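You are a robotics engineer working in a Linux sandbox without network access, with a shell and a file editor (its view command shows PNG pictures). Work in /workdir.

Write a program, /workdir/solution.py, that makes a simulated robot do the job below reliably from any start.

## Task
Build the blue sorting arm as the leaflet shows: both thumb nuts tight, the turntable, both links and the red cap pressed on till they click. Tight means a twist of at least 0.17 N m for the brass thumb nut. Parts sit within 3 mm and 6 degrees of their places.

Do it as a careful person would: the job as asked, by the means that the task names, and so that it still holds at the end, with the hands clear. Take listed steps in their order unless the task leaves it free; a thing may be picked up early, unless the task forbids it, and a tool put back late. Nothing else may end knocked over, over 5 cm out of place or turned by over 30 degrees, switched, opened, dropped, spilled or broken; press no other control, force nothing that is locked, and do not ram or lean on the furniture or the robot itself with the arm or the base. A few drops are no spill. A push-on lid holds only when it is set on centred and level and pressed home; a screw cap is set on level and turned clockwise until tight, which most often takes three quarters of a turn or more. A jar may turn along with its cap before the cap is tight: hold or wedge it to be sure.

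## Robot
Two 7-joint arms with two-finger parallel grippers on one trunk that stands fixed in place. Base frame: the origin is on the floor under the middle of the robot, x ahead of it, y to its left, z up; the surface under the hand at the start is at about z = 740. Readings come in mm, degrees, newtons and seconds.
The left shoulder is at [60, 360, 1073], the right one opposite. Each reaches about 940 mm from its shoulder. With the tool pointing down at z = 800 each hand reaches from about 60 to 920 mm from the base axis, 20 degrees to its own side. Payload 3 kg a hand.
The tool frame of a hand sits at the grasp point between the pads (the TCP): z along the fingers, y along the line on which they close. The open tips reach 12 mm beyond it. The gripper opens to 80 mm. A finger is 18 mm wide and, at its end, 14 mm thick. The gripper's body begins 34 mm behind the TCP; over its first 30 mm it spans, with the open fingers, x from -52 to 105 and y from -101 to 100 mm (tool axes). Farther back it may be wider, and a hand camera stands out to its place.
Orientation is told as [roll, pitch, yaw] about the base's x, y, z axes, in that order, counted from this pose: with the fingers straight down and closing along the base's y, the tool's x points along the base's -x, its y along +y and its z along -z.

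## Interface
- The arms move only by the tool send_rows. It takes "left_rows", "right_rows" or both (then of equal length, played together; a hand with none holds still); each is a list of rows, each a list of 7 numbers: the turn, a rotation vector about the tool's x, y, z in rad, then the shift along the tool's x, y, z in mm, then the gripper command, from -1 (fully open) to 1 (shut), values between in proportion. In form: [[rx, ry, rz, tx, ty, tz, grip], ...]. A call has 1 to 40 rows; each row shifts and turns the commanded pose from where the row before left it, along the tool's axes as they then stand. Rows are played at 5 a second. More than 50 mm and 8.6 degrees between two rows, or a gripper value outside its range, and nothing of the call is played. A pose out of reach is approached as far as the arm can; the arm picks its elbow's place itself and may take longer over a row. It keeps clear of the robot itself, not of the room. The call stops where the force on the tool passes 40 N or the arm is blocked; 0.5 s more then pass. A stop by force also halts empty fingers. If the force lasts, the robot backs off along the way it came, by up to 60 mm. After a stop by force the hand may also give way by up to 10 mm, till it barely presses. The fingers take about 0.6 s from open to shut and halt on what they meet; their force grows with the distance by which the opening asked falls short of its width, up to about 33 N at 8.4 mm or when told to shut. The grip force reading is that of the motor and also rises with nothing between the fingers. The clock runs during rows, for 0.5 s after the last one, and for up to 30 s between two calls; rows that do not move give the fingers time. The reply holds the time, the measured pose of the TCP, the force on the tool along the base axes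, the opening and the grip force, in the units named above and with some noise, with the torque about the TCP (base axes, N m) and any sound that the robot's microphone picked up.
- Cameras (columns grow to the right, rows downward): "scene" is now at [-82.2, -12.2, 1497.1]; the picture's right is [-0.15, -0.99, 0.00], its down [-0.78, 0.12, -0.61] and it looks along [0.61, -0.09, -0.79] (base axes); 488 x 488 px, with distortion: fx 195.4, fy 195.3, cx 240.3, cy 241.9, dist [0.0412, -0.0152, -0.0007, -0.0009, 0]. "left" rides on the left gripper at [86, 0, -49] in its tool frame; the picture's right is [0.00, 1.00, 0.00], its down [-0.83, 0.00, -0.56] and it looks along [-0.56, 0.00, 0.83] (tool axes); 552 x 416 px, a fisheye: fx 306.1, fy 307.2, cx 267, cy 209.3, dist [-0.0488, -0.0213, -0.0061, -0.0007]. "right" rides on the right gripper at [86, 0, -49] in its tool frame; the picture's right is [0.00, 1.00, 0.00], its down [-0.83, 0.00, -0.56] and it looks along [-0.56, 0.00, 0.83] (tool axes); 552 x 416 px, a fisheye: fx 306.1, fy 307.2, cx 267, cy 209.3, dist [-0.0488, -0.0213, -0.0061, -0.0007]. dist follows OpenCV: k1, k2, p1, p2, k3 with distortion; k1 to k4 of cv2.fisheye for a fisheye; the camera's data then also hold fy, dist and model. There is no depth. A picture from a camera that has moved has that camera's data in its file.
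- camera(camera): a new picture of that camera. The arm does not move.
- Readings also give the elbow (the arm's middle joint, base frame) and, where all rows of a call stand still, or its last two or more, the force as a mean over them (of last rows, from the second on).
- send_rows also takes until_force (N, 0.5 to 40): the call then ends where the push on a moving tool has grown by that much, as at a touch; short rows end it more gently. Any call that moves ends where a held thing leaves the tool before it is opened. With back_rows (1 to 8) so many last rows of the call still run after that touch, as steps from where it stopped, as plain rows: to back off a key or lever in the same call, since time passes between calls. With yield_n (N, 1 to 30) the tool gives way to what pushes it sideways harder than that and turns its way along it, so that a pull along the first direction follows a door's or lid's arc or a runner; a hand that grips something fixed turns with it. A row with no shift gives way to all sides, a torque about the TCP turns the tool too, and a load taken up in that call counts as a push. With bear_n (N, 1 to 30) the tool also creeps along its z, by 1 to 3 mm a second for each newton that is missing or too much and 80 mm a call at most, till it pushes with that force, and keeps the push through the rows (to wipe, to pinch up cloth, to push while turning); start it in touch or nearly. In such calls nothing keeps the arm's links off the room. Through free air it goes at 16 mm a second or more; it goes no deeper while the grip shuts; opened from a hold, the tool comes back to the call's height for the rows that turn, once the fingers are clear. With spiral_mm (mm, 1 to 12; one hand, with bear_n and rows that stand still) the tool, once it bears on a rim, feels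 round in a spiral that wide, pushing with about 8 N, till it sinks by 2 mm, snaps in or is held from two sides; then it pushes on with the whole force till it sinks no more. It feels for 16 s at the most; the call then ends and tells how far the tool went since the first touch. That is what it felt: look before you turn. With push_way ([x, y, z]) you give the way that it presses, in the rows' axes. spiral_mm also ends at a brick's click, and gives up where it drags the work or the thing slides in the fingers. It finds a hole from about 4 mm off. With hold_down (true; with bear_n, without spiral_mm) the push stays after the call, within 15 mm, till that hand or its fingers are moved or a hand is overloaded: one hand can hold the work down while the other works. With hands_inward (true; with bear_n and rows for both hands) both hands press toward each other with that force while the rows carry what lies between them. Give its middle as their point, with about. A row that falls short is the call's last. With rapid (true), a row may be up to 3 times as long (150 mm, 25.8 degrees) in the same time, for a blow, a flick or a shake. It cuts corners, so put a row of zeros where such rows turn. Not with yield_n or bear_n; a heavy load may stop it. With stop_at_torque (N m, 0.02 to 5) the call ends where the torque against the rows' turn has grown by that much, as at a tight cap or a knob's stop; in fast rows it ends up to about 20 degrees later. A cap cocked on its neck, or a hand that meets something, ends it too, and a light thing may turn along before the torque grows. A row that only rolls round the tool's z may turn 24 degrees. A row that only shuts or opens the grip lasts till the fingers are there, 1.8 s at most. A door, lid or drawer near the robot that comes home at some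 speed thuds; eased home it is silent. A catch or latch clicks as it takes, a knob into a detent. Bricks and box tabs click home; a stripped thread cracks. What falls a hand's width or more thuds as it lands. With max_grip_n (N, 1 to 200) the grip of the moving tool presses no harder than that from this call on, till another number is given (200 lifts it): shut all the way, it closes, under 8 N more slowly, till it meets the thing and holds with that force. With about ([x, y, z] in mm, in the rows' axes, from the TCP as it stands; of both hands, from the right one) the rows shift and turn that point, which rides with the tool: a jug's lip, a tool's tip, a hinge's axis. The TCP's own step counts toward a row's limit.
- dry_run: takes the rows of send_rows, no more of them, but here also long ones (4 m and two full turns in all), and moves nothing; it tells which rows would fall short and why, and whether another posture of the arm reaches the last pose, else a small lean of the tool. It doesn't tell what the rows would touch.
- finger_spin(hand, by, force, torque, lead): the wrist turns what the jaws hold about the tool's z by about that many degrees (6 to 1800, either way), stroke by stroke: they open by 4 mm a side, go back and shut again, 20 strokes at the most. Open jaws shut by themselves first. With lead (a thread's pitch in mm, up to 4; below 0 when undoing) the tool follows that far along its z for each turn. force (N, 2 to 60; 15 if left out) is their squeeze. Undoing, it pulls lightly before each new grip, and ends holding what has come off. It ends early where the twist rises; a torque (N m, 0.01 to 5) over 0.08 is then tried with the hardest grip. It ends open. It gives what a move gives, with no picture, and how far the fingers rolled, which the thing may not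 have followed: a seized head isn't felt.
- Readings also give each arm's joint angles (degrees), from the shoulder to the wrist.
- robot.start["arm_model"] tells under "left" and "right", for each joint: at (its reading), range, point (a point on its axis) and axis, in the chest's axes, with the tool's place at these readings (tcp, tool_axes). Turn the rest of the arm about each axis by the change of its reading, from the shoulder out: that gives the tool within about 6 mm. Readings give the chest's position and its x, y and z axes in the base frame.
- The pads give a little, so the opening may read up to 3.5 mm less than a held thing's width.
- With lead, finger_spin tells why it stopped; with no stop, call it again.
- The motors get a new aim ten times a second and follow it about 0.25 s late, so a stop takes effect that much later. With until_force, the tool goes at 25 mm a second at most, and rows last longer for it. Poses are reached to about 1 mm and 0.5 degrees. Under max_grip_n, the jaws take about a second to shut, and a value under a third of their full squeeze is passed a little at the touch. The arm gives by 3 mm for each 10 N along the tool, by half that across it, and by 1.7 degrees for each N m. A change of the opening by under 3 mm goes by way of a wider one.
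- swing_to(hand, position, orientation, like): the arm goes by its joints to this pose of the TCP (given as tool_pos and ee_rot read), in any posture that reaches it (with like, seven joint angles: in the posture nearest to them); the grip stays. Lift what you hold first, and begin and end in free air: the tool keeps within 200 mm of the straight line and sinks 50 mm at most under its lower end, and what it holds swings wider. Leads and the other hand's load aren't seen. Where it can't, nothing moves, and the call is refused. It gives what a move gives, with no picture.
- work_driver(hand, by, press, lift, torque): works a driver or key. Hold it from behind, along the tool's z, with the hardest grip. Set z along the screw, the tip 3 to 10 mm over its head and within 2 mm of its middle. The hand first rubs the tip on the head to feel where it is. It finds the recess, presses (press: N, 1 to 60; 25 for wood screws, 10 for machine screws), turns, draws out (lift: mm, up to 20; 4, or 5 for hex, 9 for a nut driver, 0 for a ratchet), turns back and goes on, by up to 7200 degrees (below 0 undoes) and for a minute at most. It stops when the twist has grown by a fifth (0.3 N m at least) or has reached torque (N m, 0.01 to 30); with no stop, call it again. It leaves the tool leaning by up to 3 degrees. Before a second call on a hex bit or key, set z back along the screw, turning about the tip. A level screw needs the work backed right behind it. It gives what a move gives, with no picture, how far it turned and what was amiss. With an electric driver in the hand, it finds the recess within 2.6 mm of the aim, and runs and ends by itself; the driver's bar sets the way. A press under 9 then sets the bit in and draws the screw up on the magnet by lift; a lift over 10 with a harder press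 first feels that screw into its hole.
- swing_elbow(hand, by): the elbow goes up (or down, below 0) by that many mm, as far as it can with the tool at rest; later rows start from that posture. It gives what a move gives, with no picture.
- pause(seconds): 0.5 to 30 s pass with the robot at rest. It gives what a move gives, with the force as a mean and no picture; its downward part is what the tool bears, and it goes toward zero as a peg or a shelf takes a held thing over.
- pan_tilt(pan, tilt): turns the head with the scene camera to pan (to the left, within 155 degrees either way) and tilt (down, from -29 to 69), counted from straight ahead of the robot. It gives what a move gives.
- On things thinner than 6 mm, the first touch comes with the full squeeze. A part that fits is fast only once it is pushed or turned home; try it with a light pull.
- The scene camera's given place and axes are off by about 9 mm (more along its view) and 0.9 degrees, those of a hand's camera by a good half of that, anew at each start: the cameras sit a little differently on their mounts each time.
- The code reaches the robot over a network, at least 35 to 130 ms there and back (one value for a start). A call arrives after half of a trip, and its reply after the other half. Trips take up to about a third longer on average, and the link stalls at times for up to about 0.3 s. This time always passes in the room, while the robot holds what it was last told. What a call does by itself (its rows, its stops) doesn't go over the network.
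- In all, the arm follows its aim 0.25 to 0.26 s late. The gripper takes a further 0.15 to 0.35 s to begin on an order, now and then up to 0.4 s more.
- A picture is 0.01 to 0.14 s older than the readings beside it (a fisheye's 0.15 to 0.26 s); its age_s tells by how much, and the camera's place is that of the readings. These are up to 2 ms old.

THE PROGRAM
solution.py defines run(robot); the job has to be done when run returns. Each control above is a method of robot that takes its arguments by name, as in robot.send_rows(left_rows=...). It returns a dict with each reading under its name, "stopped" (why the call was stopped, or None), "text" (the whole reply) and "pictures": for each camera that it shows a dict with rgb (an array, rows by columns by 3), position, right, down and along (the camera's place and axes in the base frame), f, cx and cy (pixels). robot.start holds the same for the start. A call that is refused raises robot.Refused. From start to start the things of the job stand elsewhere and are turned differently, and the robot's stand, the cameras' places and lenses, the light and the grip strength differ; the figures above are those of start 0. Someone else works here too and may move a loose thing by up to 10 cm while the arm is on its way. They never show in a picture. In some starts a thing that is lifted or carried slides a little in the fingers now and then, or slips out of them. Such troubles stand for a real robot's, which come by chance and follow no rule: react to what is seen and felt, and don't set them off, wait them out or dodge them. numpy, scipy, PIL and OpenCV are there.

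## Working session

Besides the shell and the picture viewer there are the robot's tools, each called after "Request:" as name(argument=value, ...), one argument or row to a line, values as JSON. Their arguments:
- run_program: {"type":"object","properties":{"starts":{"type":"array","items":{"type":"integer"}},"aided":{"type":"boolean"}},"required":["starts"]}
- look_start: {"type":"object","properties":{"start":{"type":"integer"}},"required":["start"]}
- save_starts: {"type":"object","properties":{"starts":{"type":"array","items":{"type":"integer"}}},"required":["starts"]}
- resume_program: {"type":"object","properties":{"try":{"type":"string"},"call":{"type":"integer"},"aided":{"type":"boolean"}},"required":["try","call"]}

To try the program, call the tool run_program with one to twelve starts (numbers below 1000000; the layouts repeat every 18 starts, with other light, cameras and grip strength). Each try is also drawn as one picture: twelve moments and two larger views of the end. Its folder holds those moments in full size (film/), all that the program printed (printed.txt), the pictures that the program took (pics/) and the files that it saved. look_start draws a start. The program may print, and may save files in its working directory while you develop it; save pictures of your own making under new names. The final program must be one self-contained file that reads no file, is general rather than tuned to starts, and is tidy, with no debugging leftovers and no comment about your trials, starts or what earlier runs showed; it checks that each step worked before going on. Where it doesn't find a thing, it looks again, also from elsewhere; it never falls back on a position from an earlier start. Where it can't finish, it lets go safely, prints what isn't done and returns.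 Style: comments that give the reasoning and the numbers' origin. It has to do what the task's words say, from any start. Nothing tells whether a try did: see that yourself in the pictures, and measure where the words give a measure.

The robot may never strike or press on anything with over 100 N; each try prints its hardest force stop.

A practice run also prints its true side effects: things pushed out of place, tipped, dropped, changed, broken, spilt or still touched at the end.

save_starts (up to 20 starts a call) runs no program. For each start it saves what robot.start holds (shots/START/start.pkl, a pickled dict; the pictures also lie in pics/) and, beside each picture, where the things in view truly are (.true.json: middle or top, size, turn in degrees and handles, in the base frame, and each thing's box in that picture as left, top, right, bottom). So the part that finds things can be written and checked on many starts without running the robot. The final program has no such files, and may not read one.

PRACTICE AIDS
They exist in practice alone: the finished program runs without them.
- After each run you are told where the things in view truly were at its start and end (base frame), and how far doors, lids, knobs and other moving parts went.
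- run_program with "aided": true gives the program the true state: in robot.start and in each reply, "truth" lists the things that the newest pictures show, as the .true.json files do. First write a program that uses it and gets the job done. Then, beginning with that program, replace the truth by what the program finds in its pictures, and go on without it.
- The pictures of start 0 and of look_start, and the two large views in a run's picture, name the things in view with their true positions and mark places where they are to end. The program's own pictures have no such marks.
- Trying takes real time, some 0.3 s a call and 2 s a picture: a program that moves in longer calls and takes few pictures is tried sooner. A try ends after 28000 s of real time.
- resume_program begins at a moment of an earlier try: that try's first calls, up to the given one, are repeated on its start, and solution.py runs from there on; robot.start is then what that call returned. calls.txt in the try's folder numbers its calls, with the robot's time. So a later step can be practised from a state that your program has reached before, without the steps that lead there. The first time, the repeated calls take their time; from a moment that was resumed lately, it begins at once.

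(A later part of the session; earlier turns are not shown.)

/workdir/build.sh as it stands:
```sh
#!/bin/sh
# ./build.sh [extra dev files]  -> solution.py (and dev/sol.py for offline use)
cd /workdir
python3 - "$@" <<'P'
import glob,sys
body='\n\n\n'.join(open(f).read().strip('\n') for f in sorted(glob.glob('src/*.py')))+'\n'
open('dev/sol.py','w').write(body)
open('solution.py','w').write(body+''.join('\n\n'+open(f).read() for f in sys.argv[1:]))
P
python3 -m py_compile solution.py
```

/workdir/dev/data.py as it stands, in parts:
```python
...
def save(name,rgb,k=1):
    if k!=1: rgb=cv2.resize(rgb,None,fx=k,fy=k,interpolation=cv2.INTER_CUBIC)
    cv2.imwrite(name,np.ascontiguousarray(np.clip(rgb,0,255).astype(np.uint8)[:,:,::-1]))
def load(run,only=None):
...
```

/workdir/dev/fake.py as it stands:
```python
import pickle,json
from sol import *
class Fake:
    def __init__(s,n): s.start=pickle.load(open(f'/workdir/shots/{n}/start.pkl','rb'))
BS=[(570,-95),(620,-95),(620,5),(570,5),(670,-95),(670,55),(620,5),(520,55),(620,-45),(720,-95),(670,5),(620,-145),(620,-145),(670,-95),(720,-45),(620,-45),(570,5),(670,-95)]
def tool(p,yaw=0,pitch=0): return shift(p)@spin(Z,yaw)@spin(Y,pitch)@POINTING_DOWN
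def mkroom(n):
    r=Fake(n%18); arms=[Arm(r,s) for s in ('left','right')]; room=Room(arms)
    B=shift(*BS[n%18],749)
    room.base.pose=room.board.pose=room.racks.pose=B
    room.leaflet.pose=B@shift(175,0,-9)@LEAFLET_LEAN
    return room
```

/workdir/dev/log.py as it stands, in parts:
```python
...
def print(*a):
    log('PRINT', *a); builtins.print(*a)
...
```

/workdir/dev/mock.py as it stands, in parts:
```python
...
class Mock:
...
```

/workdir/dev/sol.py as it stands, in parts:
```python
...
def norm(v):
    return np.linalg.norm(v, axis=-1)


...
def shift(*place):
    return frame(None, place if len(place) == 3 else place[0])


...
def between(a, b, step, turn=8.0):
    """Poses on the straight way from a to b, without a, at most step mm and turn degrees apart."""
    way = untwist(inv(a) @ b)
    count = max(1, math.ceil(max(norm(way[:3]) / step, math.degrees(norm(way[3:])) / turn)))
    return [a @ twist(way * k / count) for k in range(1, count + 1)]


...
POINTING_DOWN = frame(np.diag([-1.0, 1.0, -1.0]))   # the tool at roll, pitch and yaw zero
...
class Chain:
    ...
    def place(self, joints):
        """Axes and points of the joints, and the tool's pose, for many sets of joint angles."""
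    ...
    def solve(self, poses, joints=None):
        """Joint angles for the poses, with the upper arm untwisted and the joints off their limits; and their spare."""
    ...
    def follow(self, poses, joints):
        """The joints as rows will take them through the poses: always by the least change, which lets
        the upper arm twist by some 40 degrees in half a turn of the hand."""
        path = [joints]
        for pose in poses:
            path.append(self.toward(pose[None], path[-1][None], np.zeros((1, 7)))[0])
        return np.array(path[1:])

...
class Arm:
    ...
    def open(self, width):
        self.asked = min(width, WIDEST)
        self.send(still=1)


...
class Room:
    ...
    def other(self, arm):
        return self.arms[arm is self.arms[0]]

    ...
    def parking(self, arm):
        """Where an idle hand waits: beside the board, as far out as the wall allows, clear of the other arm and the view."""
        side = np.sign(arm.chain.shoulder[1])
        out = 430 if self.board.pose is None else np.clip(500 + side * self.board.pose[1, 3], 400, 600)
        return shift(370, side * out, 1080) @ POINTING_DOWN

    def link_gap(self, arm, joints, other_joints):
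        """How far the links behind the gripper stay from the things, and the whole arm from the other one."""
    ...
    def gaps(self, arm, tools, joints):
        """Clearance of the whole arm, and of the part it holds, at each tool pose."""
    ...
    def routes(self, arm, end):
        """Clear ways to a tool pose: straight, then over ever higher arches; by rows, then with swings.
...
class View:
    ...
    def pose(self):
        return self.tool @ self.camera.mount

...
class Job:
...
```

```bash
cd /workdir; ls runs | tail -15; ls runs/033*58* | head; cat dev/h3.py; cat dev/mock.py; cat dev/brief.py; cat dev/ed.py
```

```text
030_start28
031_start28
032_start28
033_start54
033_start55
033_start56
033_start57
033_start58
033_start59
033_start61
033_start63
033_start64
033_start67
033_start68
033_start70
calls.txt
film
film.png
log.txt
pics
printed.txt
shots.pkl
solution.py
"""second view availability at every hold of a batch"""
from mock import *
import glob,re
def states(pattern):
    for d in sorted(glob.glob('/workdir/runs/'+pattern)):
        SS=pickle.load(open(d+'/shots.pkl','rb')); n=int(d.split('start')[1]); name=None; seen=set()
        for l in open(d+'/log.txt'):
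            if '] == ' in l: name=l.split('== ')[1].split(' #')[0]
            if 'hold v' in l and name not in seen:
                seen.add(name)
                i=int(re.search(r'hold v(\d+)',l)[1]); j=i if SS[i]['tag'].startswith('measure_hold') else i-1
                s=SS[j]; r=Mock(n%18); job=Job(r); room=job.room
                for t,p in zip((room.base,room.board,room.racks,room.leaflet,*room.parts),s['poses']): t.pose=p
                for a,(o,p) in zip(room.arms,s['arms']):
                    a.pose=a.aim=p; a.opening=a.asked=o; a.joints=a.chain.solve(p[None])[0][0]
                    m=r.arms[a.side]; m.pose,m.joints,m.opening=p,a.joints,o
                arm=room.arms[s['side']=='right']; part=next(p for p in room.parts if p.name==name)
                arm.part,arm.hold=part,s['holds'][s['side']=='right']; part.pose=arm.pose@arm.hold
                yield n,j,job,arm,part
if __name__=='__main__':
  for n,j,job,arm,part in states(sys.argv[1]):
    if len(sys.argv)>2 and not re.search(sys.argv[2],part.name): continue
    e=job.eyes; first=View(np.full((40,200,3),100,np.uint8),arm.camera,arm.pose,[]); other=job.room.other(arm); t0=time.time()
    v=e.second_view(other,part,[first])
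    if v:
        hands=[Thing(hand_shape(round(arm.opening),False),arm.pose)]
        print(n,j,part.name,arm.side,'dist %.0f angle %.0f hidden %.2f'%(norm(v.eye-part.middle),angle(v.eye-part.middle,first.eye-part.middle),hidden(part.marks,v.eye,hands+[t for t in job.room.things() if t is not job.room.board]).mean()),'cpu %.1f'%(time.time()-t0))
    else: print(n,j,part.name,arm.side,'NONE',part.middle,'cpu %.1f'%(time.time()-t0))
"""kinematic mock: runs the whole job with perfect vision. python3 mock.py N.."""
from p1 import *
import sol,traceback
np.set_printoptions(suppress=True,linewidth=200,precision=0)
class Refused(Exception): pass
class Mock:
    Refused=Refused
    def __init__(s,n):
        s.start=Fake(n).start; s.arms={k:Arm(s,k) for k in('left','right')}; s.t=0; s.swings=0; s.calls=0; s.grip=None; s.q3=0; s.heard=None; s.spins=0
    def reply(s,stopped=None):
        s.calls+=1; r=dict(stopped=stopped,heard=s.heard,text='')
        for k,a in s.arms.items():
            r.update({k+'_tool_pos':a.pose[:3,3],k+'_ee_rot':Rotation.from_matrix((a.pose@POINTING_DOWN)[:3,:3]).as_euler('xyz',degrees=True),k+'_joint angles':np.degrees(a.joints),k+'_force':[0,0,0],k+'_ft_torque':[0,0,0],k+'_opening':a.opening})
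        return r
    def path(s,kw):
        k='left' if 'left_rows' in kw else 'right'; a=s.arms[k]; rows=np.array(kw[k+'_rows']); assert len(rows)<=40
        P=[a.pose]
        for r in rows: P+=between(P[-1],P[-1]@twist(np.r_[r[3:6],r[:3]]),15,4)
        q=a.joints; Q=[]; c=a.chain
        for p in P:
            for _ in range(2): q=np.clip(c.follow([p],q)[0],c.middle-c.span,c.middle+c.span)
            Q.append(q)
        Q=np.array(Q)
        return a,rows,np.array(P),Q,norm(c.miss(np.array(P),c.place(Q)[2])).max()<.03
    def dry_run(s,**kw): s.calls+=1; return dict(text='every row is in reach' if s.path(kw)[4] else 'no')
    def send_rows(s,**kw):
        a,rows,P,Q,ok=s.path(kw); assert norm(rows[:,3:6]).max()<=50 and np.degrees(norm(rows[:,:3])).max()<=8.6
        if not ok: print('      OUT OF REACH',traceback.extract_stack()[-5].name,np.degrees(Q[-1]))
        a.pose,a.joints=P[-1],Q[-1]; s.q3=max(s.q3,np.degrees(abs(Q[:,2]).max())); s.t+=.5+.2*len(rows)
        a.opening=max((1-rows[-1,6])*40,s.grip-.5 if s.grip and rows[-1,6]>.99 else 0)
        s.heard='snap' if {'press','push_on'}&{f.name for f in traceback.extract_stack()} else None
        return s.reply()
    def swing_to(s,hand,position,orientation,like):
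        a=s.arms[hand]; a.pose=frame(Rotation.from_euler('xyz',orientation,degrees=True).as_matrix(),position)@POINTING_DOWN
        s.t+=.6+abs(like-np.degrees(a.joints)).max()/40; a.joints=np.radians(like); s.swings+=1; return s.reply()
    def finger_spin(s,**kw): s.spins+=1; return s.reply('torque asked for' if s.spins%3==0 else None)
def job_for(n,room0):
    r=Mock(n); job=Job(r); room=job.room
    for a,b in zip((room.base,room.board,room.racks,room.leaflet,*room.parts),(room0.base,room0.board,room0.racks,room0.leaflet,*room0.parts)):
        a.pose=b.pose; a.fitted=getattr(b,'fitted',False)
    return r,job
Eyes.picture=lambda s,arm: (setattr(arm.robot,'pics',getattr(arm.robot,'pics',0)+1),View(np.full((40,200,3),100,np.uint8),arm.camera,arm.pose,[]))[1]
sol.slid=lambda part,gripped,*a:(.7,gripped); sol.fit=lambda *a,**k:None; sol.refine=lambda *a,**k:.8; sol.agreement=lambda *a,**k:(.8,500)
def measure(s,p):
    s.close_views(p.marks,130+p.shape.radius,p)
    if not hasattr(p,'seen'): p.seen=1
    elif p.bottom<TABLE+MAT+25 and s.room.off_goal(p)[0]>10 and not(p.rack is not None and apart(p.pose,s.room.board.pose@p.rack)[0]<3):
        p.pose=p.kind.levelled(p.pose); p.pose=p.kind.rolled(shift(0,0,s.room.floor(p.middle)-p.bottom)@p.pose)
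    return True
Eyes.measure=measure
_take=Job.take
def take(s,p,c,out): c.arm.robot.grip=c.width; _take(s,p,c,out)
Job.take=take
def lower(s,arm,pose): arm.glide(pose@inv(arm.hold))
Job.lower=lower
def succeeds(what,action,*a):
    try: action(*a)
    except Trouble as e: print('   ',what,e); return False
    return True
sol.succeeds=succeeds
if __name__=='__main__':
  for n in map(int,sys.argv[1:]):
    r,job=job_for(n,setup(n)); t0=time.time(); e=job.eyes
    for arm in job.room.arms[::-1]:
        e.sweep(arm); own=[]
        while len(own)<4 and (v:=e.look(arm,job.room.base.marks+Z,200,own,job.room.base,60)): own.append(v)
        if len(own)<4: print('    calib views',len(own))
    job.build(); job.finish()
    print('layout',n,'left',[p.name for p in job.room.parts if not p.fitted],'t %.0f calls %d pics %d swings %d q3 %.0f cpu %.0f'%(r.t,r.calls,r.pics,r.swings,r.q3,time.time()-t0),flush=True)
"""short report of a batch: python3 dev/brief.py 020"""
import sys,glob,re
for d in sorted(glob.glob(f'/workdir/runs/{sys.argv[1]}_*'),key=lambda d:int(d.split('start')[1])):
    L=open(d+'/log.txt').read().splitlines(); n=int(d.split('start')[1])
    snaps=sum('HEARD snap' in l for l in L); tq=sum('torque asked' in l for l in L)
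    print(f'--- {n} (layout {n%18}) snaps {snaps} tight {tq} spirals {sum("spiral_mm" in l for l in L)} unseated {sum("INSERT FAILED" in l for l in L)} stopovers {sum("STOPOVER" in l for l in L)} swings {sum(" swing " in l for l in L)} lag {sum(" lag " in l for l in L)}',re.sub(' +',' ',L[-1]))
    last=None
    for l in L:
        if 'PRINT' in l or 'Error' in l or ('HEARD' in l and 'snap' not in l) or 'find [' in l:
            t=re.sub(' +',' ',l).replace('PRINT ','').replace('array','')[:150]
            if t.split(']',1)[-1]!=last: print('   ',t)
            last=t.split(']',1)[-1]
def sub(f, old, new):
    f='/workdir/src/'+f if '/' not in f else f
    s = open(f).read()
    assert s.count(old) == 1, (f, old, s.count(old))
    open(f, 'w').write(s.replace(old, new))
def cut(f, a, b, new):
    f='/workdir/src/'+f if '/' not in f else f
    s = open(f).read(); assert s.count(a)==1,(f,a,s.count(a)); i = s.index(a); j = s.index(b, i) if b else len(s)
    open(f, 'w').write(s[:i] + new + s[j:])
```

```bash
cd /workdir; grep -n "" runs/033_start58/log.txt | sed -n '/== right link/,$p' | cut -c1-200 | head -90; tail -30 runs/033_start58/calls.txt | cut -c1-200
```

```text
135:[1050.2] == right link #510
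136:[1058.4]   measure v88 right link True 0.67 [745.2  39.7 747.8   0.2   0.3  -0.5] err [ 0.4 -0.4 -1.2] tilt 0/90 yaw -1/90
137:[1058.4]   take right w 6.0 tcp [ 0.  0. 60.] tilt 0 yaw -1 cost 2.9 home
138:[1072.6]   taken o 6.1 miss [0.9 0.  0.6 0.  0.4 0. ]
139:[1088.4]   hold v91 [0.95, 0.94] TWO change [ 0.3 -0.4 -1.6 -0.1 -0.4  1.4] err [-0.1 -0.4  0.5] tilt 0/90 yaw -4/88
140:[1102.5]       #546 {} [ 669.8 -138.9  897.5] F [-0.2 -0.6 -1.1] o 6.1  HEARD snap 
141:[1104.3]   pushed click 
142:         -9.5,2.0/0.0 
143:         -9.5,1.0/0.1 
144:         -8.3,0.8/0.2 -2.6,1.4/0.1 -1.2,1.2/-0.1 -0.5,1.7/0.2 0.5,1.0/0.6 1.6,1.4/0.7 3.6,2.6/1.6! 0.9,0.9/0.2!
145:[1113.9]   verify v93 True 0.79 [ 0.4 -1.4  1.1  2.1  0.3 -1.1] err [ 0.5 -0.1  1.1] tilt 2/92 yaw -2/89 base [667.6 -95.3  -0.8]
146:[1113.9] == left link #556
147:[1123.5]   measure v95 left link True 0.69 [745.1  90.2 747.3   0.4   0.1  -0.3] err [ 0.2 -0.1 -1.7] tilt 0/90 yaw -0/270
148:[1123.5]   take left w 6.0 tcp [ 0.  0. 60.] tilt 0 yaw -0 cost 1.8 home
149:[1123.5] PRINT left link: the right hand has no clear way out
150:[1123.5] == left link #562
151:[1131.3]   measure v97 left link True 0.79 [744.9  89.7 747.4  -0.2  -0.1  -0.2] err [-0.2 -0.1 -1.6] tilt 0/90 yaw -0/270
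152:[1131.3]   take left w 6.0 tcp [-0.  0. 60.] tilt 0 yaw 180 cost 2.1 home
153:[1131.3] PRINT left link: the right hand has no clear way out
154:[1131.3] == left link #568
155:[1137.9]   measure v99 left link True 0.78 [744.5  89.9 747.3  -0.3  -0.2  -0.2] err [-0.6  0.  -1.7] tilt 0/90 yaw -0/270
156:[1137.9]   take left w 6.0 tcp [-3.   0.  71.5] tilt 0 yaw -0 cost 2.9 home
157:[1137.9] PRINT left link: the right hand has no clear way out
158:[1137.9] == left link #574
159:[1144.5]   measure v101 left link True 0.79 [745.2  89.7 747.4  -0.3  -0.3  -0.3] err [-0.1 -0.1 -1.6] tilt 0/90 yaw -0/270
160:[1144.5]   take left w 6.0 tcp [-0.  0. 58.] tilt 0 yaw -0 cost 3.4 home
161:[1144.5] PRINT left link: the right hand has no clear way out
162:[1144.5] == left link #580
163:[1151.3]   measure v103 left link True 0.79 [745.5  90.1 747.4  -0.1  -0.4  -0.4] err [ 0.2  0.2 -1.6] tilt 0/90 yaw -0/270
164:[1151.3]   take left w 6.0 tcp [-0.  0. 60.] tilt 0 yaw 180 cost 3.6 home
165:[1151.3] PRINT left link: the right hand has no clear way out
166:[1151.3] == left link #586
167:[1158.2]   measure v105 left link True 0.78 [745.4  90.3 747.4  -0.   -0.2  -0.5] err [ 0.2  0.3 -1.6] tilt 0/90 yaw -0/270
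168:[1158.2]   take right w 6.0 tcp [ 0.  0. 60.] tilt 15 yaw -0 cost 3.4 home
169:[1161.2] PRINT left link: it has moved since it was measured
170:[1161.2] == left link #595
171:[1168.4]   measure v108 left link True 0.77 [745.5  90.2 747.3   0.1  -0.4  -0.7] err [ 0.2  0.2 -1.7] tilt 0/90 yaw -1/270
172:[1168.4]   take right w 6.0 tcp [-0. -0. 60.] tilt 15 yaw -1 cost 3.4 home
173:[1171.4] PRINT left link: it has moved since it was measured
174:[1171.4] == left link #604
175:[1178.6]   measure v111 left link True 0.79 [745.6  89.9 747.3  -0.1  -0.6  -0.5] err [ 0.2 -0.  -1.7] tilt 1/90 yaw -1/270
176:[1178.6]   take right w 6.0 tcp [ 0.  0. 60.] tilt 16 yaw -0 cost 3.4 home
177:[1181.7] PRINT left link: it has moved since it was measured
178:[1181.7] == left link #613
179:[1188.9]   measure v114 left link True 0.78 [745.4  90.3 747.3  -0.   -0.5  -0.5] err [ 0.1  0.3 -1.7] tilt 0/90 yaw -1/270
180:[1188.9]   take right w 6.0 tcp [ 0.  0. 60.] tilt 15 yaw -1 cost 3.4 home
181:[1192.0] PRINT left link: it has moved since it was measured
182:[1192.0] == left link #622
183:[1199.1]   measure v117 left link True 0.79 [745.2  89.9 747.4  -0.2  -0.3  -0.3] err [-0.1  0.  -1.6] tilt 0/90 yaw -0/270
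184:[1199.1]   take right w 6.0 tcp [ 0.  0. 60.] tilt 15 yaw -0 cost 3.4 home
185:[1202.0] PRINT left link: it has moved since it was measured
186:[1202.0] == left link #631
187:[1209.1]   measure v120 left link True 0.78 [745.   90.  747.3  -0.3  -0.2  -0.3] err [-0.1  0.2 -1.7] tilt 0/90 yaw -0/270
188:[1209.1]   take right w 6.0 tcp [-0.  0. 60.] tilt 15 yaw -0 cost 3.4 home
189:[1212.0] PRINT left link: it has moved since it was measured
190:[1212.0] == left link #640
191:[1219.3]   measure v123 left link True 0.77 [747.7  89.3 747.5  -0.2  -0.2  -0.4] err [ 2.5 -0.6 -1.5] tilt 0/90 yaw -0/270
192:[1219.3]   take left w 6.0 tcp [ 3.  -0.  71.5] tilt 0 yaw 180 cost 3.2 home
193:[1219.3] PRINT left link: the right hand has no clear way out
194:[1219.3] PRINT clearing the hands: the right hand has no clear way out
195:[1219.3] PRINT clearing the hands: the right hand has no clear way out
196:[1219.3] PRINT clearing the hands: the right hand has no clear way out
197:[1219.3] PRINT Not done: left link, electromagnet, wooden head, forearm, red cap
198:[1219.3] end, cpu 157 pictures 124
617 1186.0 s dry_run
618 1188.9 s send_rows
619 1189.0 s camera
620 1189.8 s dry_run
621 1192.0 s send_rows
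622 1192.1 s camera
623 1192.4 s dry_run
624 1195.8 s send_rows
625 1195.9 s camera
626 1196.1 s dry_run
627 1199.1 s send_rows
628 1199.1 s camera
629 1199.9 s dry_run
630 1202.0 s send_rows
631 1202.1 s camera
632 1202.4 s dry_run
633 1205.8 s send_rows
634 1205.9 s camera
635 1206.2 s dry_run
636 1209.1 s send_rows
637 1209.2 s camera
638 1209.9 s dry_run
639 1212.0 s send_rows
640 1212.3 s camera
641 1212.6 s dry_run
642 1216.0 s send_rows
643 1216.1 s camera
644 1216.3 s dry_run
645 1219.3 s send_rows
646 1219.3 s camera
```

```bash
cd /workdir; export OMP_NUM_THREADS=1 OPENBLAS_NUM_THREADS=1; ./build.sh dev/log.py; cat > dev/st.py <<'E'
"""state(run, i): job rebuilt with the kinematic Mock at a logged picture"""
from mock import *
def state(d,i):
    SS=pickle.load(open('/workdir/runs/'+d+'/shots.pkl','rb')); n=int(d.split('start')[1]); s=SS[i]
    r=Mock(n%18); job=Job(r); room=job.room
    for t,p in zip((room.base,room.board,room.racks,room.leaflet,*room.parts),s['poses']): t.pose=p
    for p,f in zip(room.parts,s['flags']): p.fitted,p.fast=f
    for k,(a,(o,p)) in enumerate(zip(room.arms,s['arms'])):
        a.pose=a.aim=p; a.opening=a.asked=o; a.joints=s['joints'][k] if 'joints' in s else a.chain.solve(p[None])[0][0]
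        m=r.arms[a.side]; m.pose,m.joints,m.opening=p,a.joints,o
    return job,SS
def p6(T):
    return None if T is None else np.r_[T[:3, 3], Rotation.from_matrix(T[:3, :3]).as_euler('xyz', degrees=True)].round(1)
E
cat > dev/t58.py <<'E'
from st import *
for i in (92,93,94,95,97,99,123):
    job,SS=state('033_start58',i); room=job.room; a=room.arms[1]
    print(i,SS[i]['side'],[p6(x.pose@POINTING_DOWN) for x in room.arms],np.degrees(a.joints), 'routes',len(list(room.routes(a,room.parking(a)))), 'gap',room.gaps(a,a.pose[None],a.joints[None]))
E
cd dev; python3 t58.py
```

```text
92 right [array([ 368.,  403., 1082.,   -0.,    0.,    0.]), array([ 679., -148.,  998.,   -0.,   -0.,    0.])] [17. 22.  2. 99. -1. 59. 20.] routes 5 gap [65.]
93 right [array([ 368.,  403., 1082.,   -0.,    0.,    0.]), array([ 727., -150.,  983.,    0.,    0.,   80.])] [ 16.  31.   2.  87.  -1.  62. -62.] routes 5 gap [50.]
94 right [array([ 368.,  403., 1082.,   -0.,    0.,    0.]), array([696., 105., 887.,  -0.,  20., 160.])] [  38.   51.    2.   72.  -25.   49. -106.] routes 6 gap [53.]
95 right [array([ 368.,  403., 1082.,   -0.,    0.,    0.]), array([709., 135., 887.,  -0., -18.,  20.])] [ 37.  53.   2.  69. -11.  41.  25.] routes 0 gap [43.]
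97 right [array([ 368.,  403., 1082.,   -0.,    0.,    0.]), array([695.,  55., 885.,   0., -18., -40.])] [ 35.  48.   2.  75. -24.  55.  90.] routes 1 gap [41.]
99 right [array([ 368.,  403., 1082.,   -0.,    0.,    0.]), array([696.,  57., 884.,   0., -18., -40.])] [ 35.  48.   2.  75. -24.  55.  90.] routes 1 gap [41.]
123 right [array([ 368.,  403., 1082.,   -0.,    0.,    0.]), array([695.,  58., 885.,  -0., -18., -40.])] [ 35.  48.   2.  74. -23.  55.  89.] routes 1 gap [42.]
```

```bash
cd /workdir/dev; export OMP_NUM_THREADS=1 OPENBLAS_NUM_THREADS=1; cat > why.py <<'E'
from st import *
def why(self, arm, end):
        chain, start = arm.chain, arm.aim
        posture, spare = chain.solve(end[None])
        print('posture',np.degrees(posture),spare)
        low, top = sorted((start[2, 3], end[2, 3]))
        heights = [low + lift for lift in (50, 110) if low + lift < top - 30] + [top]
        heights += [top + lift for lift in (30, 70, 120, 190) if top + lift < 1160]
        arches = [[shift(0, 0, max(height - pose[2, 3], 0)) @ pose for pose in (start, end)] for height in heights]
        for swung, (a, b) in itertools.product((False, True), [(start, end), *arches] if spare[0] > 0 else []):
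            up, down = [start, *between(start, a, 11)], between(b, end, 11)
            rising, over = chain.follow(up, arm.joints), chain.solve(b[None], posture)[0][0]
            count = 2 + int(max(norm(b[:3, 3] - a[:3, 3]) / 11, np.degrees(abs(over - rising[-1])).sum() / 5))
            crossing = np.linspace(rising[-1], over, count)
            across = chain.place(crossing)[2]
            if not swung:
                across[:, :3, 3] = np.linspace(a[:3, 3], b[:3, 3], count)
                crossing = chain.follow(across, rising[-1])
            tools = np.array([*up, *across, *down])
            joints = np.vstack([rising, crossing, chain.follow(down, crossing[-1])])
            gap = self.gaps(arm, tools, joints)
            gone = np.cumsum(np.r_[0, norm(np.diff(tools[:, :3, 3], axis=0))])
            wanted = np.minimum(*(min(own - 1, 0.6 * own) + 0.1 * np.maximum(far - 15, 0)
                                  for own, far in ((gap[0], gone), (gap[-1], gone[-1] - gone))))
            first, last = len(up), len(up) + count - 1
            k=(gap-np.minimum(wanted,16)).argmin()
            print(swung,a[2,3].round(),'spare %.0f'%chain.spare(tools, joints, 0.03)[len(up) + 3:].min(initial=0),'q3 %.0f'%np.degrees(abs(joints[:,2]).max()),'dev %.0f'%np.degrees(abs(joints[-1]-posture).max()),
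                  'gap short %.0f'%(gap-np.minimum(wanted,16)).min(),tools[k,:3,3],'link %.0f'%self.link_gap(arm,joints,self.other(arm).joints)[k],'swing gap %.0f'%gap[first:last+1].min())
if __name__=='__main__':
  for i in (95,97):
    job,SS=state('033_start58',i); room=job.room; a=room.arms[1]
    why(room,a,room.parking(a))
E
python3 why.py
```

```text
posture [[-40. -28.   2. 146.   1.  63. -38.]] [28.]
False 887.0 spare 0 q3 34 dev 40 gap short 13 [ 370. -595. 1080.] link 68 swing gap 29
False 937.0 spare 0 q3 34 dev 40 gap short 13 [ 370. -595. 1080.] link 68 swing gap 29
False 997.0 spare 0 q3 34 dev 40 gap short 13 [ 370. -595. 1080.] link 68 swing gap 29
False 1080.0 spare 0 q3 35 dev 41 gap short 13 [ 370. -595. 1080.] link 68 swing gap 29
False 1110.0 spare 0 q3 36 dev 42 gap short 13 [ 370. -595. 1110.] link 68 swing gap 29
False 1150.0 spare 0 q3 37 dev 43 gap short 12 [ 370. -595. 1150.] link 68 swing gap 28
True 887.0 spare 0 q3 2 dev 1 gap short 13 [ 370. -595. 1080.] link 68 swing gap 29
True 937.0 spare 0 q3 2 dev 1 gap short 13 [ 370. -595. 1080.] link 68 swing gap 29
True 997.0 spare 0 q3 3 dev 1 gap short 13 [ 370. -595. 1080.] link 68 swing gap 29
True 1080.0 spare 0 q3 3 dev 1 gap short 13 [ 370. -595. 1080.] link 68 swing gap 29
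True 1110.0 spare 0 q3 3 dev 1 gap short 13 [ 370. -595. 1110.] link 68 swing gap 29
True 1150.0 spare 0 q3 3 dev 1 gap short 12 [ 370. -595. 1150.] link 68 swing gap 28
posture [[-40. -28.   2. 146.   1.  63. -38.]] [28.]
False 885.0 spare 0 q3 31 dev 37 gap short 13 [ 370. -595. 1080.] link 68 swing gap 29
False 935.0 spare 0 q3 33 dev 38 gap short 13 [ 370. -595. 1080.] link 68 swing gap 29
False 995.0 spare 0 q3 34 dev 40 gap short 13 [ 370. -595. 1080.] link 68 swing gap 29
False 1080.0 spare 0 q3 36 dev 42 gap short 13 [ 370. -595. 1080.] link 68 swing gap 29
False 1110.0 spare 0 q3 37 dev 44 gap short 13 [ 370. -595. 1110.] link 68 swing gap 29
False 1150.0 spare 0 q3 39 dev 45 gap short 12 [ 370. -595. 1150.] link 68 swing gap 28
True 885.0 spare 0 q3 2 dev 1 gap short 13 [ 370. -595. 1080.] link 68 swing gap 29
True 935.0 spare 0 q3 3 dev 1 gap short 13 [ 370. -595. 1080.] link 68 swing gap 29
True 995.0 spare 0 q3 3 dev 1 gap short 13 [ 370. -595. 1080.] link 68 swing gap 29
True 1080.0 spare 0 q3 4 dev 1 gap short 13 [ 370. -595. 1080.] link 68 swing gap 29
True 1110.0 spare 0 q3 4 dev 1 gap short 13 [ 370. -595. 1110.] link 68 swing gap 29
True 1150.0 spare 0 q3 4 dev 1 gap short 12 [ 370. -595. 1150.] link 68 swing gap 28
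```

```bash
cd /workdir; python3 dev/brief.py 033 | cut -c1-170; for n in 58 61 68; do echo "#### $n"; grep -n -B7 -A6 "no clear way there" runs/033_start$n/log.txt | cut -c1-190; done
```

```text
--- 54 (layout 0) snaps 4 tight 2 spirals 2 unseated 0 stopovers 0 swings 8 lag 0 [1393.3] end, cpu 165 pictures 123
    [1393.3] The sorting arm is built.
--- 55 (layout 1) snaps 4 tight 2 spirals 1 unseated 0 stopovers 0 swings 9 lag 0 [1360.9] end, cpu 146 pictures 124
    [ 602.7] left thumb nut: it did not come tight
    [1360.9] The sorting arm is built.
--- 56 (layout 2) snaps 4 tight 2 spirals 2 unseated 0 stopovers 0 swings 2 lag 0 [1281.2] end, cpu 145 pictures 124
    [1001.4] left link: it has moved since it was measured
    [1281.2] The sorting arm is built.
--- 57 (layout 3) snaps 4 tight 2 spirals 2 unseated 0 stopovers 0 swings 1 lag 0 [1359.3] end, cpu 175 pictures 130
    [ 427.4] right thumb nut: it is not to be seen
    [ 427.4] find [('right thumb nut', ([409.2, 8.1, 755.8]))]
    [1359.3] The sorting arm is built.
--- 58 (layout 4) snaps 2 tight 2 spirals 2 unseated 0 stopovers 0 swings 4 lag 3 [1219.3] end, cpu 157 pictures 124
    [ 227.1] left thumb nut: the right hand has no clear way there
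    [1123.5] left link: the right hand has no clear way out
    [1161.2] left link: it has moved since it was measured
    [1219.3] left link: the right hand has no clear way out
    [1219.3] clearing the hands: the right hand has no clear way out
    [1219.3] Not done: left link, electromagnet, wooden head, forearm, red cap
--- 59 (layout 5) snaps 4 tight 2 spirals 1 unseated 0 stopovers 1 swings 3 lag 0 [1428.0] end, cpu 148 pictures 125
    [1428.0] The sorting arm is built.
--- 61 (layout 7) snaps 4 tight 2 spirals 2 unseated 0 stopovers 1 swings 9 lag 0 [1483.8] end, cpu 171 pictures 135
    [ 483.3] right thumb nut: the right hand has no clear way there
    [1372.6] red cap: the red cap is not where it was
    [1372.6] find [('red cap', ([ 306.9, -245.9, 745.8]))]
    [1483.8] The sorting arm is built.
--- 63 (layout 9) snaps 1 tight 2 spirals 1 unseated 0 stopovers 1 swings 4 lag 2 [1265.6] end, cpu 277 pictures 149
    [ 133.6] large servo: it slipped out of the fingers
    [ 133.6] find [('large servo', ([688.7, -46.9, 850.6]))]
    [ 942.8] left side plate: it slipped out of the fingers
    [ 942.8] find [('left side plate', ([727.7, -21.8, 905.5]))]
    [ 985.7] left side plate: there is no grip on it
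    [ 985.7] find [('left side plate', ([761.9, 91.9, 762.3]))]
    [1010.2] left side plate: there is no grip on it
    [1010.2] find [('left side plate', ([761.8, 91.3, 761.8]))]
    [1036.7] left side plate: there is no grip on it
    [1036.7] find [('left side plate', ([761.8, 91.3, 761.8]))]
    [1063.4] left side plate: there is no grip on it
    [1063.4] find [('left side plate', ([761.8, 91.2, 761.8]))]
    [1087.4] left side plate: there is no grip on it
    [1087.4] find [('left side plate', ([761.5, 91.7, 762.9]))]
    [1116.2] left side plate: there is no grip on it
    [1116.2] find [('left side plate', ([761.6, 91.1, 762. ]))]
    [1144.6] left side plate: there is no grip on it
    [1144.6] find [('left side plate', ([761.8, 91.2, 762. ]))]
    [1171.9] left side plate: there is no grip on it
    [1171.9] find [('left side plate', ([761.8, 91.4, 761.7]))]
    [1199.7] left side plate: there is no grip on it
    [1199.7] find [('left side plate', ([761.8, 91.2, 761.6]))]
    [1226.3] left side plate: there is no grip on it
    [1226.3] find [('left side plate', ([761.6, 90.9, 761.9]))]
    [1258.8] left side plate: there is no grip on it
    [1265.6] Not done: left side plate, right small servo, left small servo, bridge, right link, left link, electromagnet, wooden head, forearm, red cap
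--- 64 (layout 10) snaps 4 tight 2 spirals 2 unseated 2 stopovers 4 swings 3 lag 1 [1578.1] end, cpu 192 pictures 147
    [1314.3] red cap: the red cap is not where it was
    [1314.3] find [('red cap', ([ 823.1, -173.3, 748.2]))]
    [1399.8] red cap: the right hand was stopped on its way (stopped in row 21 (right hand): the arm was blocked; the commanded pose is now the measured o
    [1578.1] The sorting arm is built.
--- 67 (layout 13) snaps 4 tight 2 spirals 2 unseated 1 stopovers 0 swings 8 lag 0 [1419.4] end, cpu 165 pictures 131
    [ 805.6] right small servo: the right small servo is not where it was
    [ 805.6] find [('right small servo', ([649.4, 117.4, 763.2]))]
    [1419.4] The sorting arm is built.
--- 68 (layout 14) snaps 4 tight 2 spirals 4 unseated 0 stopovers 0 swings 5 lag 0 [1422.7] end, cpu 190 pictures 137
    [ 104.4] large servo: the right hand has no clear way there
    [ 744.4] right side plate: the left side plate is not where it was
    [ 744.4] find [('left side plate', ([766.6, 262. , 778.3]))]
    [1040.8] right link: the left link is not where it was
    [1040.8] find [('left link', ([786.5, 148.1, 791.5]))]
    [1422.7] The sorting arm is built.
--- 70 (layout 16) snaps 4 tight 2 spirals 3 unseated 1 stopovers 0 swings 6 lag 0 [1415.9] end, cpu 148 pictures 126
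    [1415.9] The sorting arm is built.
#### 58
34-[ 198.8]       #138 {'bear_n': 6} [670.6 -95.3 810.3] F [-3.   2.3  8.1] o 35.7   
35-[ 204.1]       #139 {'bear_n': 6, 'spiral_mm': 3} [669.2 -94.6 807.2] F [1.8 0.2 1.4] o 35.7 stopped in row 4 (left hand): it sank and bears again, or is held from  
36-[ 204.1]   seated short 0.1  [ 0.2 -0.9  0.1 -0.4  0.8  0.1]
37-[ 213.0]   verify v28 True 0.78 [-1.   0.7  2.2  0.2  0.3  0.1] err [-0.2 -0.6  1.2] tilt 0/0 yaw -0/0 base [669.9 -95.3  -0.3]
38-[ 213.0] == left thumb nut #148
39-[ 220.1]   measure v30 left thumb nut True 0.81 [ 468.2  -69.4  747.     0.    57.1 -173.4] err [ 0.3 -0.1 -0.1] tilt 57/57 yaw -173/136
40-[ 220.1]   take right w 24.5 tcp [-3.   0.  20.5] tilt 42 yaw -173 cost 3.4 home
41:[ 227.1] PRINT left thumb nut: the right hand has no clear way there
42-[ 227.1] == left thumb nut #160
43-[ 235.2]   measure v32 left thumb nut True 0.61 [ 468.5  -69.8  747.7   -0.    55.9 -171.1] err [ 0.7 -0.7  0.7] tilt 56/57 yaw -171/136
44-[ 235.2]   take left w 24.5 tcp [ 3.  -0.  20.5] tilt 41 yaw -171 cost 3.5 home
45-[ 261.6]   taken o 22.6 miss [-0.5  0.  -0.1  0.   0.1  0. ]
46-[ 266.7]   hold v34 [0.66, 0.69]  change [ 0.3 -0.1 -0.3 -0.4  1.   0.1] err [-0.4  1.1  0.4] tilt 1/0 yaw 120/232
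47-[ 266.7]   seat at [670.1 -39.3 804.    0.    0.  119.7] tilt 15 #184
#### 61
54-[ 464.7]   verify v37 True 0.85 [-0.2 -0.5 -0.4 -1.  -0.2 -0. ] err [ 0.6 -0.8 -1.4] tilt 1/0 yaw 1/240 base [518.9  57.7   1.2]
55-[ 464.7] == right thumb nut #194
56-[ 470.9]   measure v39 right thumb nut True 0.77 [310.2 314.5 742.1  -0.   22.  155.8] err [-0.3  0.6 -0.3] tilt 22/21 yaw 156/85
57-[ 470.9]   take right w 24.5 tcp [-0.   0.  20.9] tilt 22 yaw 124 cost 3.7 home
58-[ 480.7]       swing right True [  8. -11.   7. 129.  -4.  64. -26.] 
59-[ 483.3]       swing right True [ 42.  21.   4. 103. -15.  61. -30.] 
60-[ 483.3]       swing right False [ 76.  52.   1.  77. -27.  58. -34.] 
61:[ 483.3] PRINT right thumb nut: the right hand has no clear way there
62-[ 483.3] == right thumb nut #207
63-[ 495.9]   measure v41 right thumb nut True 0.77 [310.2 314.7 740.9   0.   21.8 157.1] err [-0.2  0.7 -1.5] tilt 22/21 yaw 157/85
64-[ 495.9]   take right w 24.5 tcp [-0.3  0.  19.8] tilt 11 yaw -174 cost 4.9 home
65-[ 520.8]   taken o 23.3 miss [ 0.4  0.   0.7 -0.   0.  -0. ]
66-[ 525.8]   hold v43 [0.75, 0.74]  change [-0.1 -0.1 -0.7 -0.4 -1.5  0.1] err [ 0.8  0.8 -0.3] tilt 1/2 yaw -119/-43
67-[ 525.8]   seat at [ 520.1    1.7  804.    -0.     0.  -118.8] tilt 15 #232
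#### 68
7-[  59.4]    electromagnet [598.7  75.4 749.3   0.4   0.  -30. ]
8-[  59.4]    wooden head [ 495.2 -350.6  738.9    0.2    0.8  122.3]
9-[  59.4]    forearm [ 710.3 -373.1  756.1    1.2   24.5   -6.3]
10-[  59.4]    red cap [ 638.6 -265.4  747.8   -0.4   -1.1  -60. ]
11-[  59.4] == large servo #45
12-[  94.8]   measure v14 large servo True 0.62 [491.3 238.1 740.    2.8   1.7 -97. ] err [ 0.9  0.6 -0.5] tilt 3/0 yaw -97/264
13-[  94.8]   take right w 20.0 tcp [10.  0. 32.] tilt 3 yaw 83 cost 0.9 home
14:[ 104.4] PRINT large servo: the right hand has no clear way there
15-[ 104.4] == large servo #53
16-[ 110.6]   measure v16 large servo True 0.68 [488.5 236.9 740.   -0.   -0.  -95.6] err [-0.4 -0.1 -0.3] tilt 0/0 yaw -96/264
17-[ 110.6]   take left w 20.0 tcp [10.  0. 32.] tilt 0 yaw -96 cost 1.2 home
18-[ 125.1]   taken o 19.4 miss [ 0.1  0.   0.  -0.  -0.2  0. ]
19-[ 130.2]   hold v18 [0.63, 0.63]  change [-1.1  0.2  0.7  0.1 -1.3  0.2] err [ 1.5  0.6 -1.2] tilt 1/0 yaw -0/0
20-[ 130.2]   seat at [719.9 -44.8 757.    0.    0.    0. ] tilt 0 #70
```

```bash
cd /workdir; grep -n "left side plate" runs/033_start63/log.txt | head -12 | cut -c1-200; ls runs/033_start63/pics | tail -8; cat dev/p5.py; cat dev/p3.py; cat dev/p1.py
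```

```text
97:[ 918.6] == left side plate #370
98:[ 926.1]   measure v70 left side plate True 0.78 [779.8 204.5 747.7  -0.8   0.6  -0.3] err [ 0.1 -0.1 -1.5] tilt 1/0 yaw -0/0
103:[ 942.8] PRINT left side plate: it slipped out of the fingers
104:[ 942.8] == left side plate #387
105:[ 942.8]   find [('left side plate', array([727.7, -21.8, 905.5]))]
106:[ 978.6]   measure v76 left side plate True 0.82 [760.3 120.8 761.5  89.3 -27.3   3.1] err [-0.3  0.1 -0.2] tilt 89/90 yaw 3/93
107:[ 985.7]   measure v78 left side plate True 0.80 [760.5 120.6 763.5  92.6 -27.    1.8] err [-0.1 -0.1  0.3] tilt 92/90 yaw 2/93
108:[ 985.7] PRINT left side plate: there is no grip on it
109:[ 985.7] == left side plate #412
110:[ 985.7]   find [('left side plate', array([761.9,  91.9, 762.3]))]
111:[1004.6]   measure v83 left side plate True 0.83 [760.4 120.2 761.6  89.7 -28.    2.7] err [-0.3 -0.5 -0.2] tilt 90/90 yaw 3/93
112:[1010.2]   measure v85 left side plate True 0.84 [760.5 120.  761.7  89.9 -27.9   2.7] err [-0.2 -0.7 -0.2] tilt 90/90 yaw 3/93
665_left.json
665_left.png
668_left.json
668_left.png
671_left.json
671_left.png
674_left.json
674_left.png
"""why no grip: python3 p5.py seed"""
from p3 import *
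import sol
for seed in map(int,sys.argv[1:]):
    n,room,p,r=scenario(np.random.default_rng(seed)); pl=Planner(room,p)
    print(seed,p.name,'at',p.middle,'rel',apply(inv(room.base.pose),p.middle),'axis',p.pose[:3,2].round(1).tolist(),'spots',[apply(inv(room.base.pose),s) for s in pl.spots])
    poses=p.pose@pl.alike; G=all_grips(p.kind).usable(p.shape,poses); print('  grips',len(G.costs))
    for arm in room.arms:
        st=Station(room,arm,p,G,poses,pl.out,taking=True)
        for i in range(0,len(G.costs),200): st.work_out(np.arange(i,min(i+200,len(G.costs))))
        c=st.costs.min(0); ok=np.isfinite(c)
        T=np.array([st.best(i)[0] for i in np.nonzero(ok)[0]]).reshape(-1,4,4)
        print('  ',arm.side,'takeable',ok.sum(),sorted({(int(w),int(round(a/15)*15)) for w,a in zip(G.widths[ok],angle(-G.tools[ok][:,:3,2],Z))}))
        for name,b in [('home',pl.home)]+[('up',b) for b in pl.uprighter(p.pose,pl.spots[:1])]:
            s2=b.station(room,arm,p,G); g=np.isfinite(s2.costs.min(0))
            print('      ',name,'prefilter',g.sum(),'both',(g&ok).sum(),best_grip(G,[st,s2]))
"""planner on random drop poses: python3 p3.py seed count"""
from p1 import *
np.set_printoptions(suppress=True,linewidth=200,precision=0)
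def scenario(rng):
    n=int(rng.integers(18)); room=setup(n); k=int(rng.integers(len(room.parts))); B=room.base.pose
    for p in room.parts[:k]: p.pose=room.goal(p); p.fitted=True
    p=room.parts[k]
    for _ in range(300):
        r=int(rng.integers(len(p.kind.rests)))
        where=p.place[:3,3]+rng.normal(size=3)*55 if rng.random()<.6 else np.array([rng.uniform(-230,130),rng.uniform(-340,340),0])
        pose=shift(*apply(B,where)[:2],0)@spin(Z,rng.uniform(0,360))@p.kind.rests[r]
        pts=apply(pose,p.shape.corners); low=pts[pts[:,2]<1]
        fl=room.floor(pose[:3,3])
        if max(room.floor(q) for q in low[::max(1,len(low)//8)])>fl: continue
        pose=shift(0,0,fl)@pose; old=p.pose; p.pose=pose
        c=apply(pose,p.shape.cloud); o=room.cloud(c,10,p); o=o[o[:,2]>fl+1]
        if len(o) and cKDTree(o).query(c)[0].min()<2: p.pose=old; continue
        if any(t.shape.inside(apply(inv(t.pose),c+Z*.6)).any() for t in room.things(p)): p.pose=old; continue
        return n,room,p,r
def play(room,p):
    out=[]
    for hop in range(6):
        pl=Planner(room,p); t0=time.time(); plan=pl.next_carry()
        if not plan:
            d=hasattr(pl,'drag') and pl.drag()
            if not d: return out+['NOPLAN']
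            p.pose=shift(d[2])@p.pose; p.pose=shift(0,0,room.floor(p.middle)-p.bottom)@p.pose; out.append('drag'); continue
        cost,arm,tool_,pose,w,berth=plan; g=inv(pose)@tool_
        arm.part,arm.hold,arm.held_width=p,inv(g),w-.5; h=berthing(room,arm,[berth]); arm.part=None
        tag='%s w%.0f %d>%d c%.0f %.0fs'%(arm.side[0],w,angle(tool_[:3,2],-Z),angle((h[1]@g)[:3,2],-Z),cost,time.time()-t0)
        if berth.final: return out+['home '+tag]
        at=apply(inv(room.base.pose),h[1][:3,3])
        out.append(('rack' if berth.lead else 'stop%.0f@%d,%d'%(p.kind.steepness(h[1]),at[0],at[1]))+' '+tag)
        p.pose=h[1]
        if not berth.lead:
            p.pose=p.kind.levelled(h[1]); p.pose=p.kind.rolled(shift(0,0,room.floor(p.middle)-p.bottom)@p.pose)
    return out+['LOOP']
if __name__=='__main__':
    seeds=map(int,sys.argv[2:]) if sys.argv[1]=='s' else range(int(sys.argv[1]),int(sys.argv[2]))
    for seed in seeds:
        sc=scenario(np.random.default_rng(seed))
        if not sc: continue
        n,room,p,r=sc; t0=time.time(); at=apply(inv(room.base.pose),p.middle); st=p.kind.steepness(p.pose)
        print(seed,'L',n,p.name,'rest',r,'steep %.0f'%st,at,play(room,p),'%.0fs'%(time.time()-t0),flush=True)
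"""plan every part of every layout from the true poses"""
from fake import *
import sys,time,glob
KIND={'large servo':SERVO,'blue bridge':BRIDGE,'round electromagnet':MAGNET,'wooden magnet head':HEAD,'blue forearm':FOREARM,'brass thumb nut':NUT,'blue turntable':TURNTABLE,'red end cap':CAP}
def truth(n):
    T={}
    for f in glob.glob(f'/workdir/shots/{n}/pics/*.true.json'):
        d=json.load(open(f))
        for t in (d['things'] if isinstance(d,dict) else d): T[(t['name'],tuple(np.round(np.array(t['centre'])/6)))]=t
    return list(T.values())
def setup(n):
    room=mkroom(n); B=room.base.pose
    for p in room.parts:
        if p.rack is not None: p.pose=B@p.rack
    done=set()
    for t in truth(n):
        k=KIND.get(t['name'])
        if not k: continue
        ps=[p for p in room.parts if p.kind is k and id(p) not in done]
        if not ps or (k is NUT and any(id(p) in done and p.kind is k and norm(p.middle-t['centre'])<8 for p in room.parts)): continue
        p=ps[0]; done.add(id(p))
        if k is FOREARM and t['tilt']==0: continue
        yaw=t['yaw'] if 'yaw' in t else t['turn']
        if k is FOREARM: pose=spin(Z,yaw+90)@k.rests[0]
        else:
            pose=spin(Z,yaw+90)
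            if t['tilt']>80: pose=pose@spin(X,t['tilt'])
            elif t['tilt']:
                l=apply(inv(B),t['centre'])-BOARD.middle; out=np.array([np.sign(l[0]),0,0]) if abs(l[0])-165>abs(l[1])-340 else np.array([0,np.sign(l[1]),0])
                pose=spin(np.cross(Z,out),t['tilt'])@pose
        p.pose=shift(t['centre']-apply(pose,k.shape.middle))@pose
        if t['tilt'] in (0,180) or t['tilt']>80 or k is FOREARM: p.pose=shift(0,0,room.floor(p.middle)-p.bottom)@p.pose
        p.pose=k.rolled(p.pose)
    return room
```

```bash
cd /workdir; python3 - <<'E'
from PIL import Image
import glob
fs=sorted(glob.glob('runs/033_start63/pics/*.png'))[-5:]
ims=[Image.open(f) for f in fs[-4:]]
W=Image.new('RGB',(552*2,416*2))
for i,im in enumerate(ims): W.paste(im,((i%2)*552,(i//2)*416))
W.save('v/a63.png')
E
sed -n 97,106p runs/033_start63/log.txt | cut -c1-220
```

```text
[ 918.6] == left side plate #370
[ 926.1]   measure v70 left side plate True 0.78 [779.8 204.5 747.7  -0.8   0.6  -0.3] err [ 0.1 -0.1 -1.5] tilt 1/0 yaw -0/0
[ 926.1]   take left w 48.0 tcp [ 0.  0. 38.] tilt 1 yaw -90 cost 1.0 home
[ 939.0]   taken o 47.3 miss [-0.1 -0.   0.1  0.  -0.   0. ]
[ 941.6]       #386 {} [725.5 -26.7 913.9] F [-0.4 -2.5 -0.3] o 0.0 stopped in row 9 (left hand): the held thing left the tool  
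[ 941.6]       lag left 12 [47.7  0.4] [ 19.  53.  19.  63. -16.  67. -52.]
[ 942.8] PRINT left side plate: it slipped out of the fingers
[ 942.8] == left side plate #387
[ 942.8]   find [('left side plate', array([727.7, -21.8, 905.5]))]
[ 978.6]   measure v76 left side plate True 0.82 [760.3 120.8 761.5  89.3 -27.3   3.1] err [-0.3  0.1 -0.2] tilt 89/90 yaw 3/93
```

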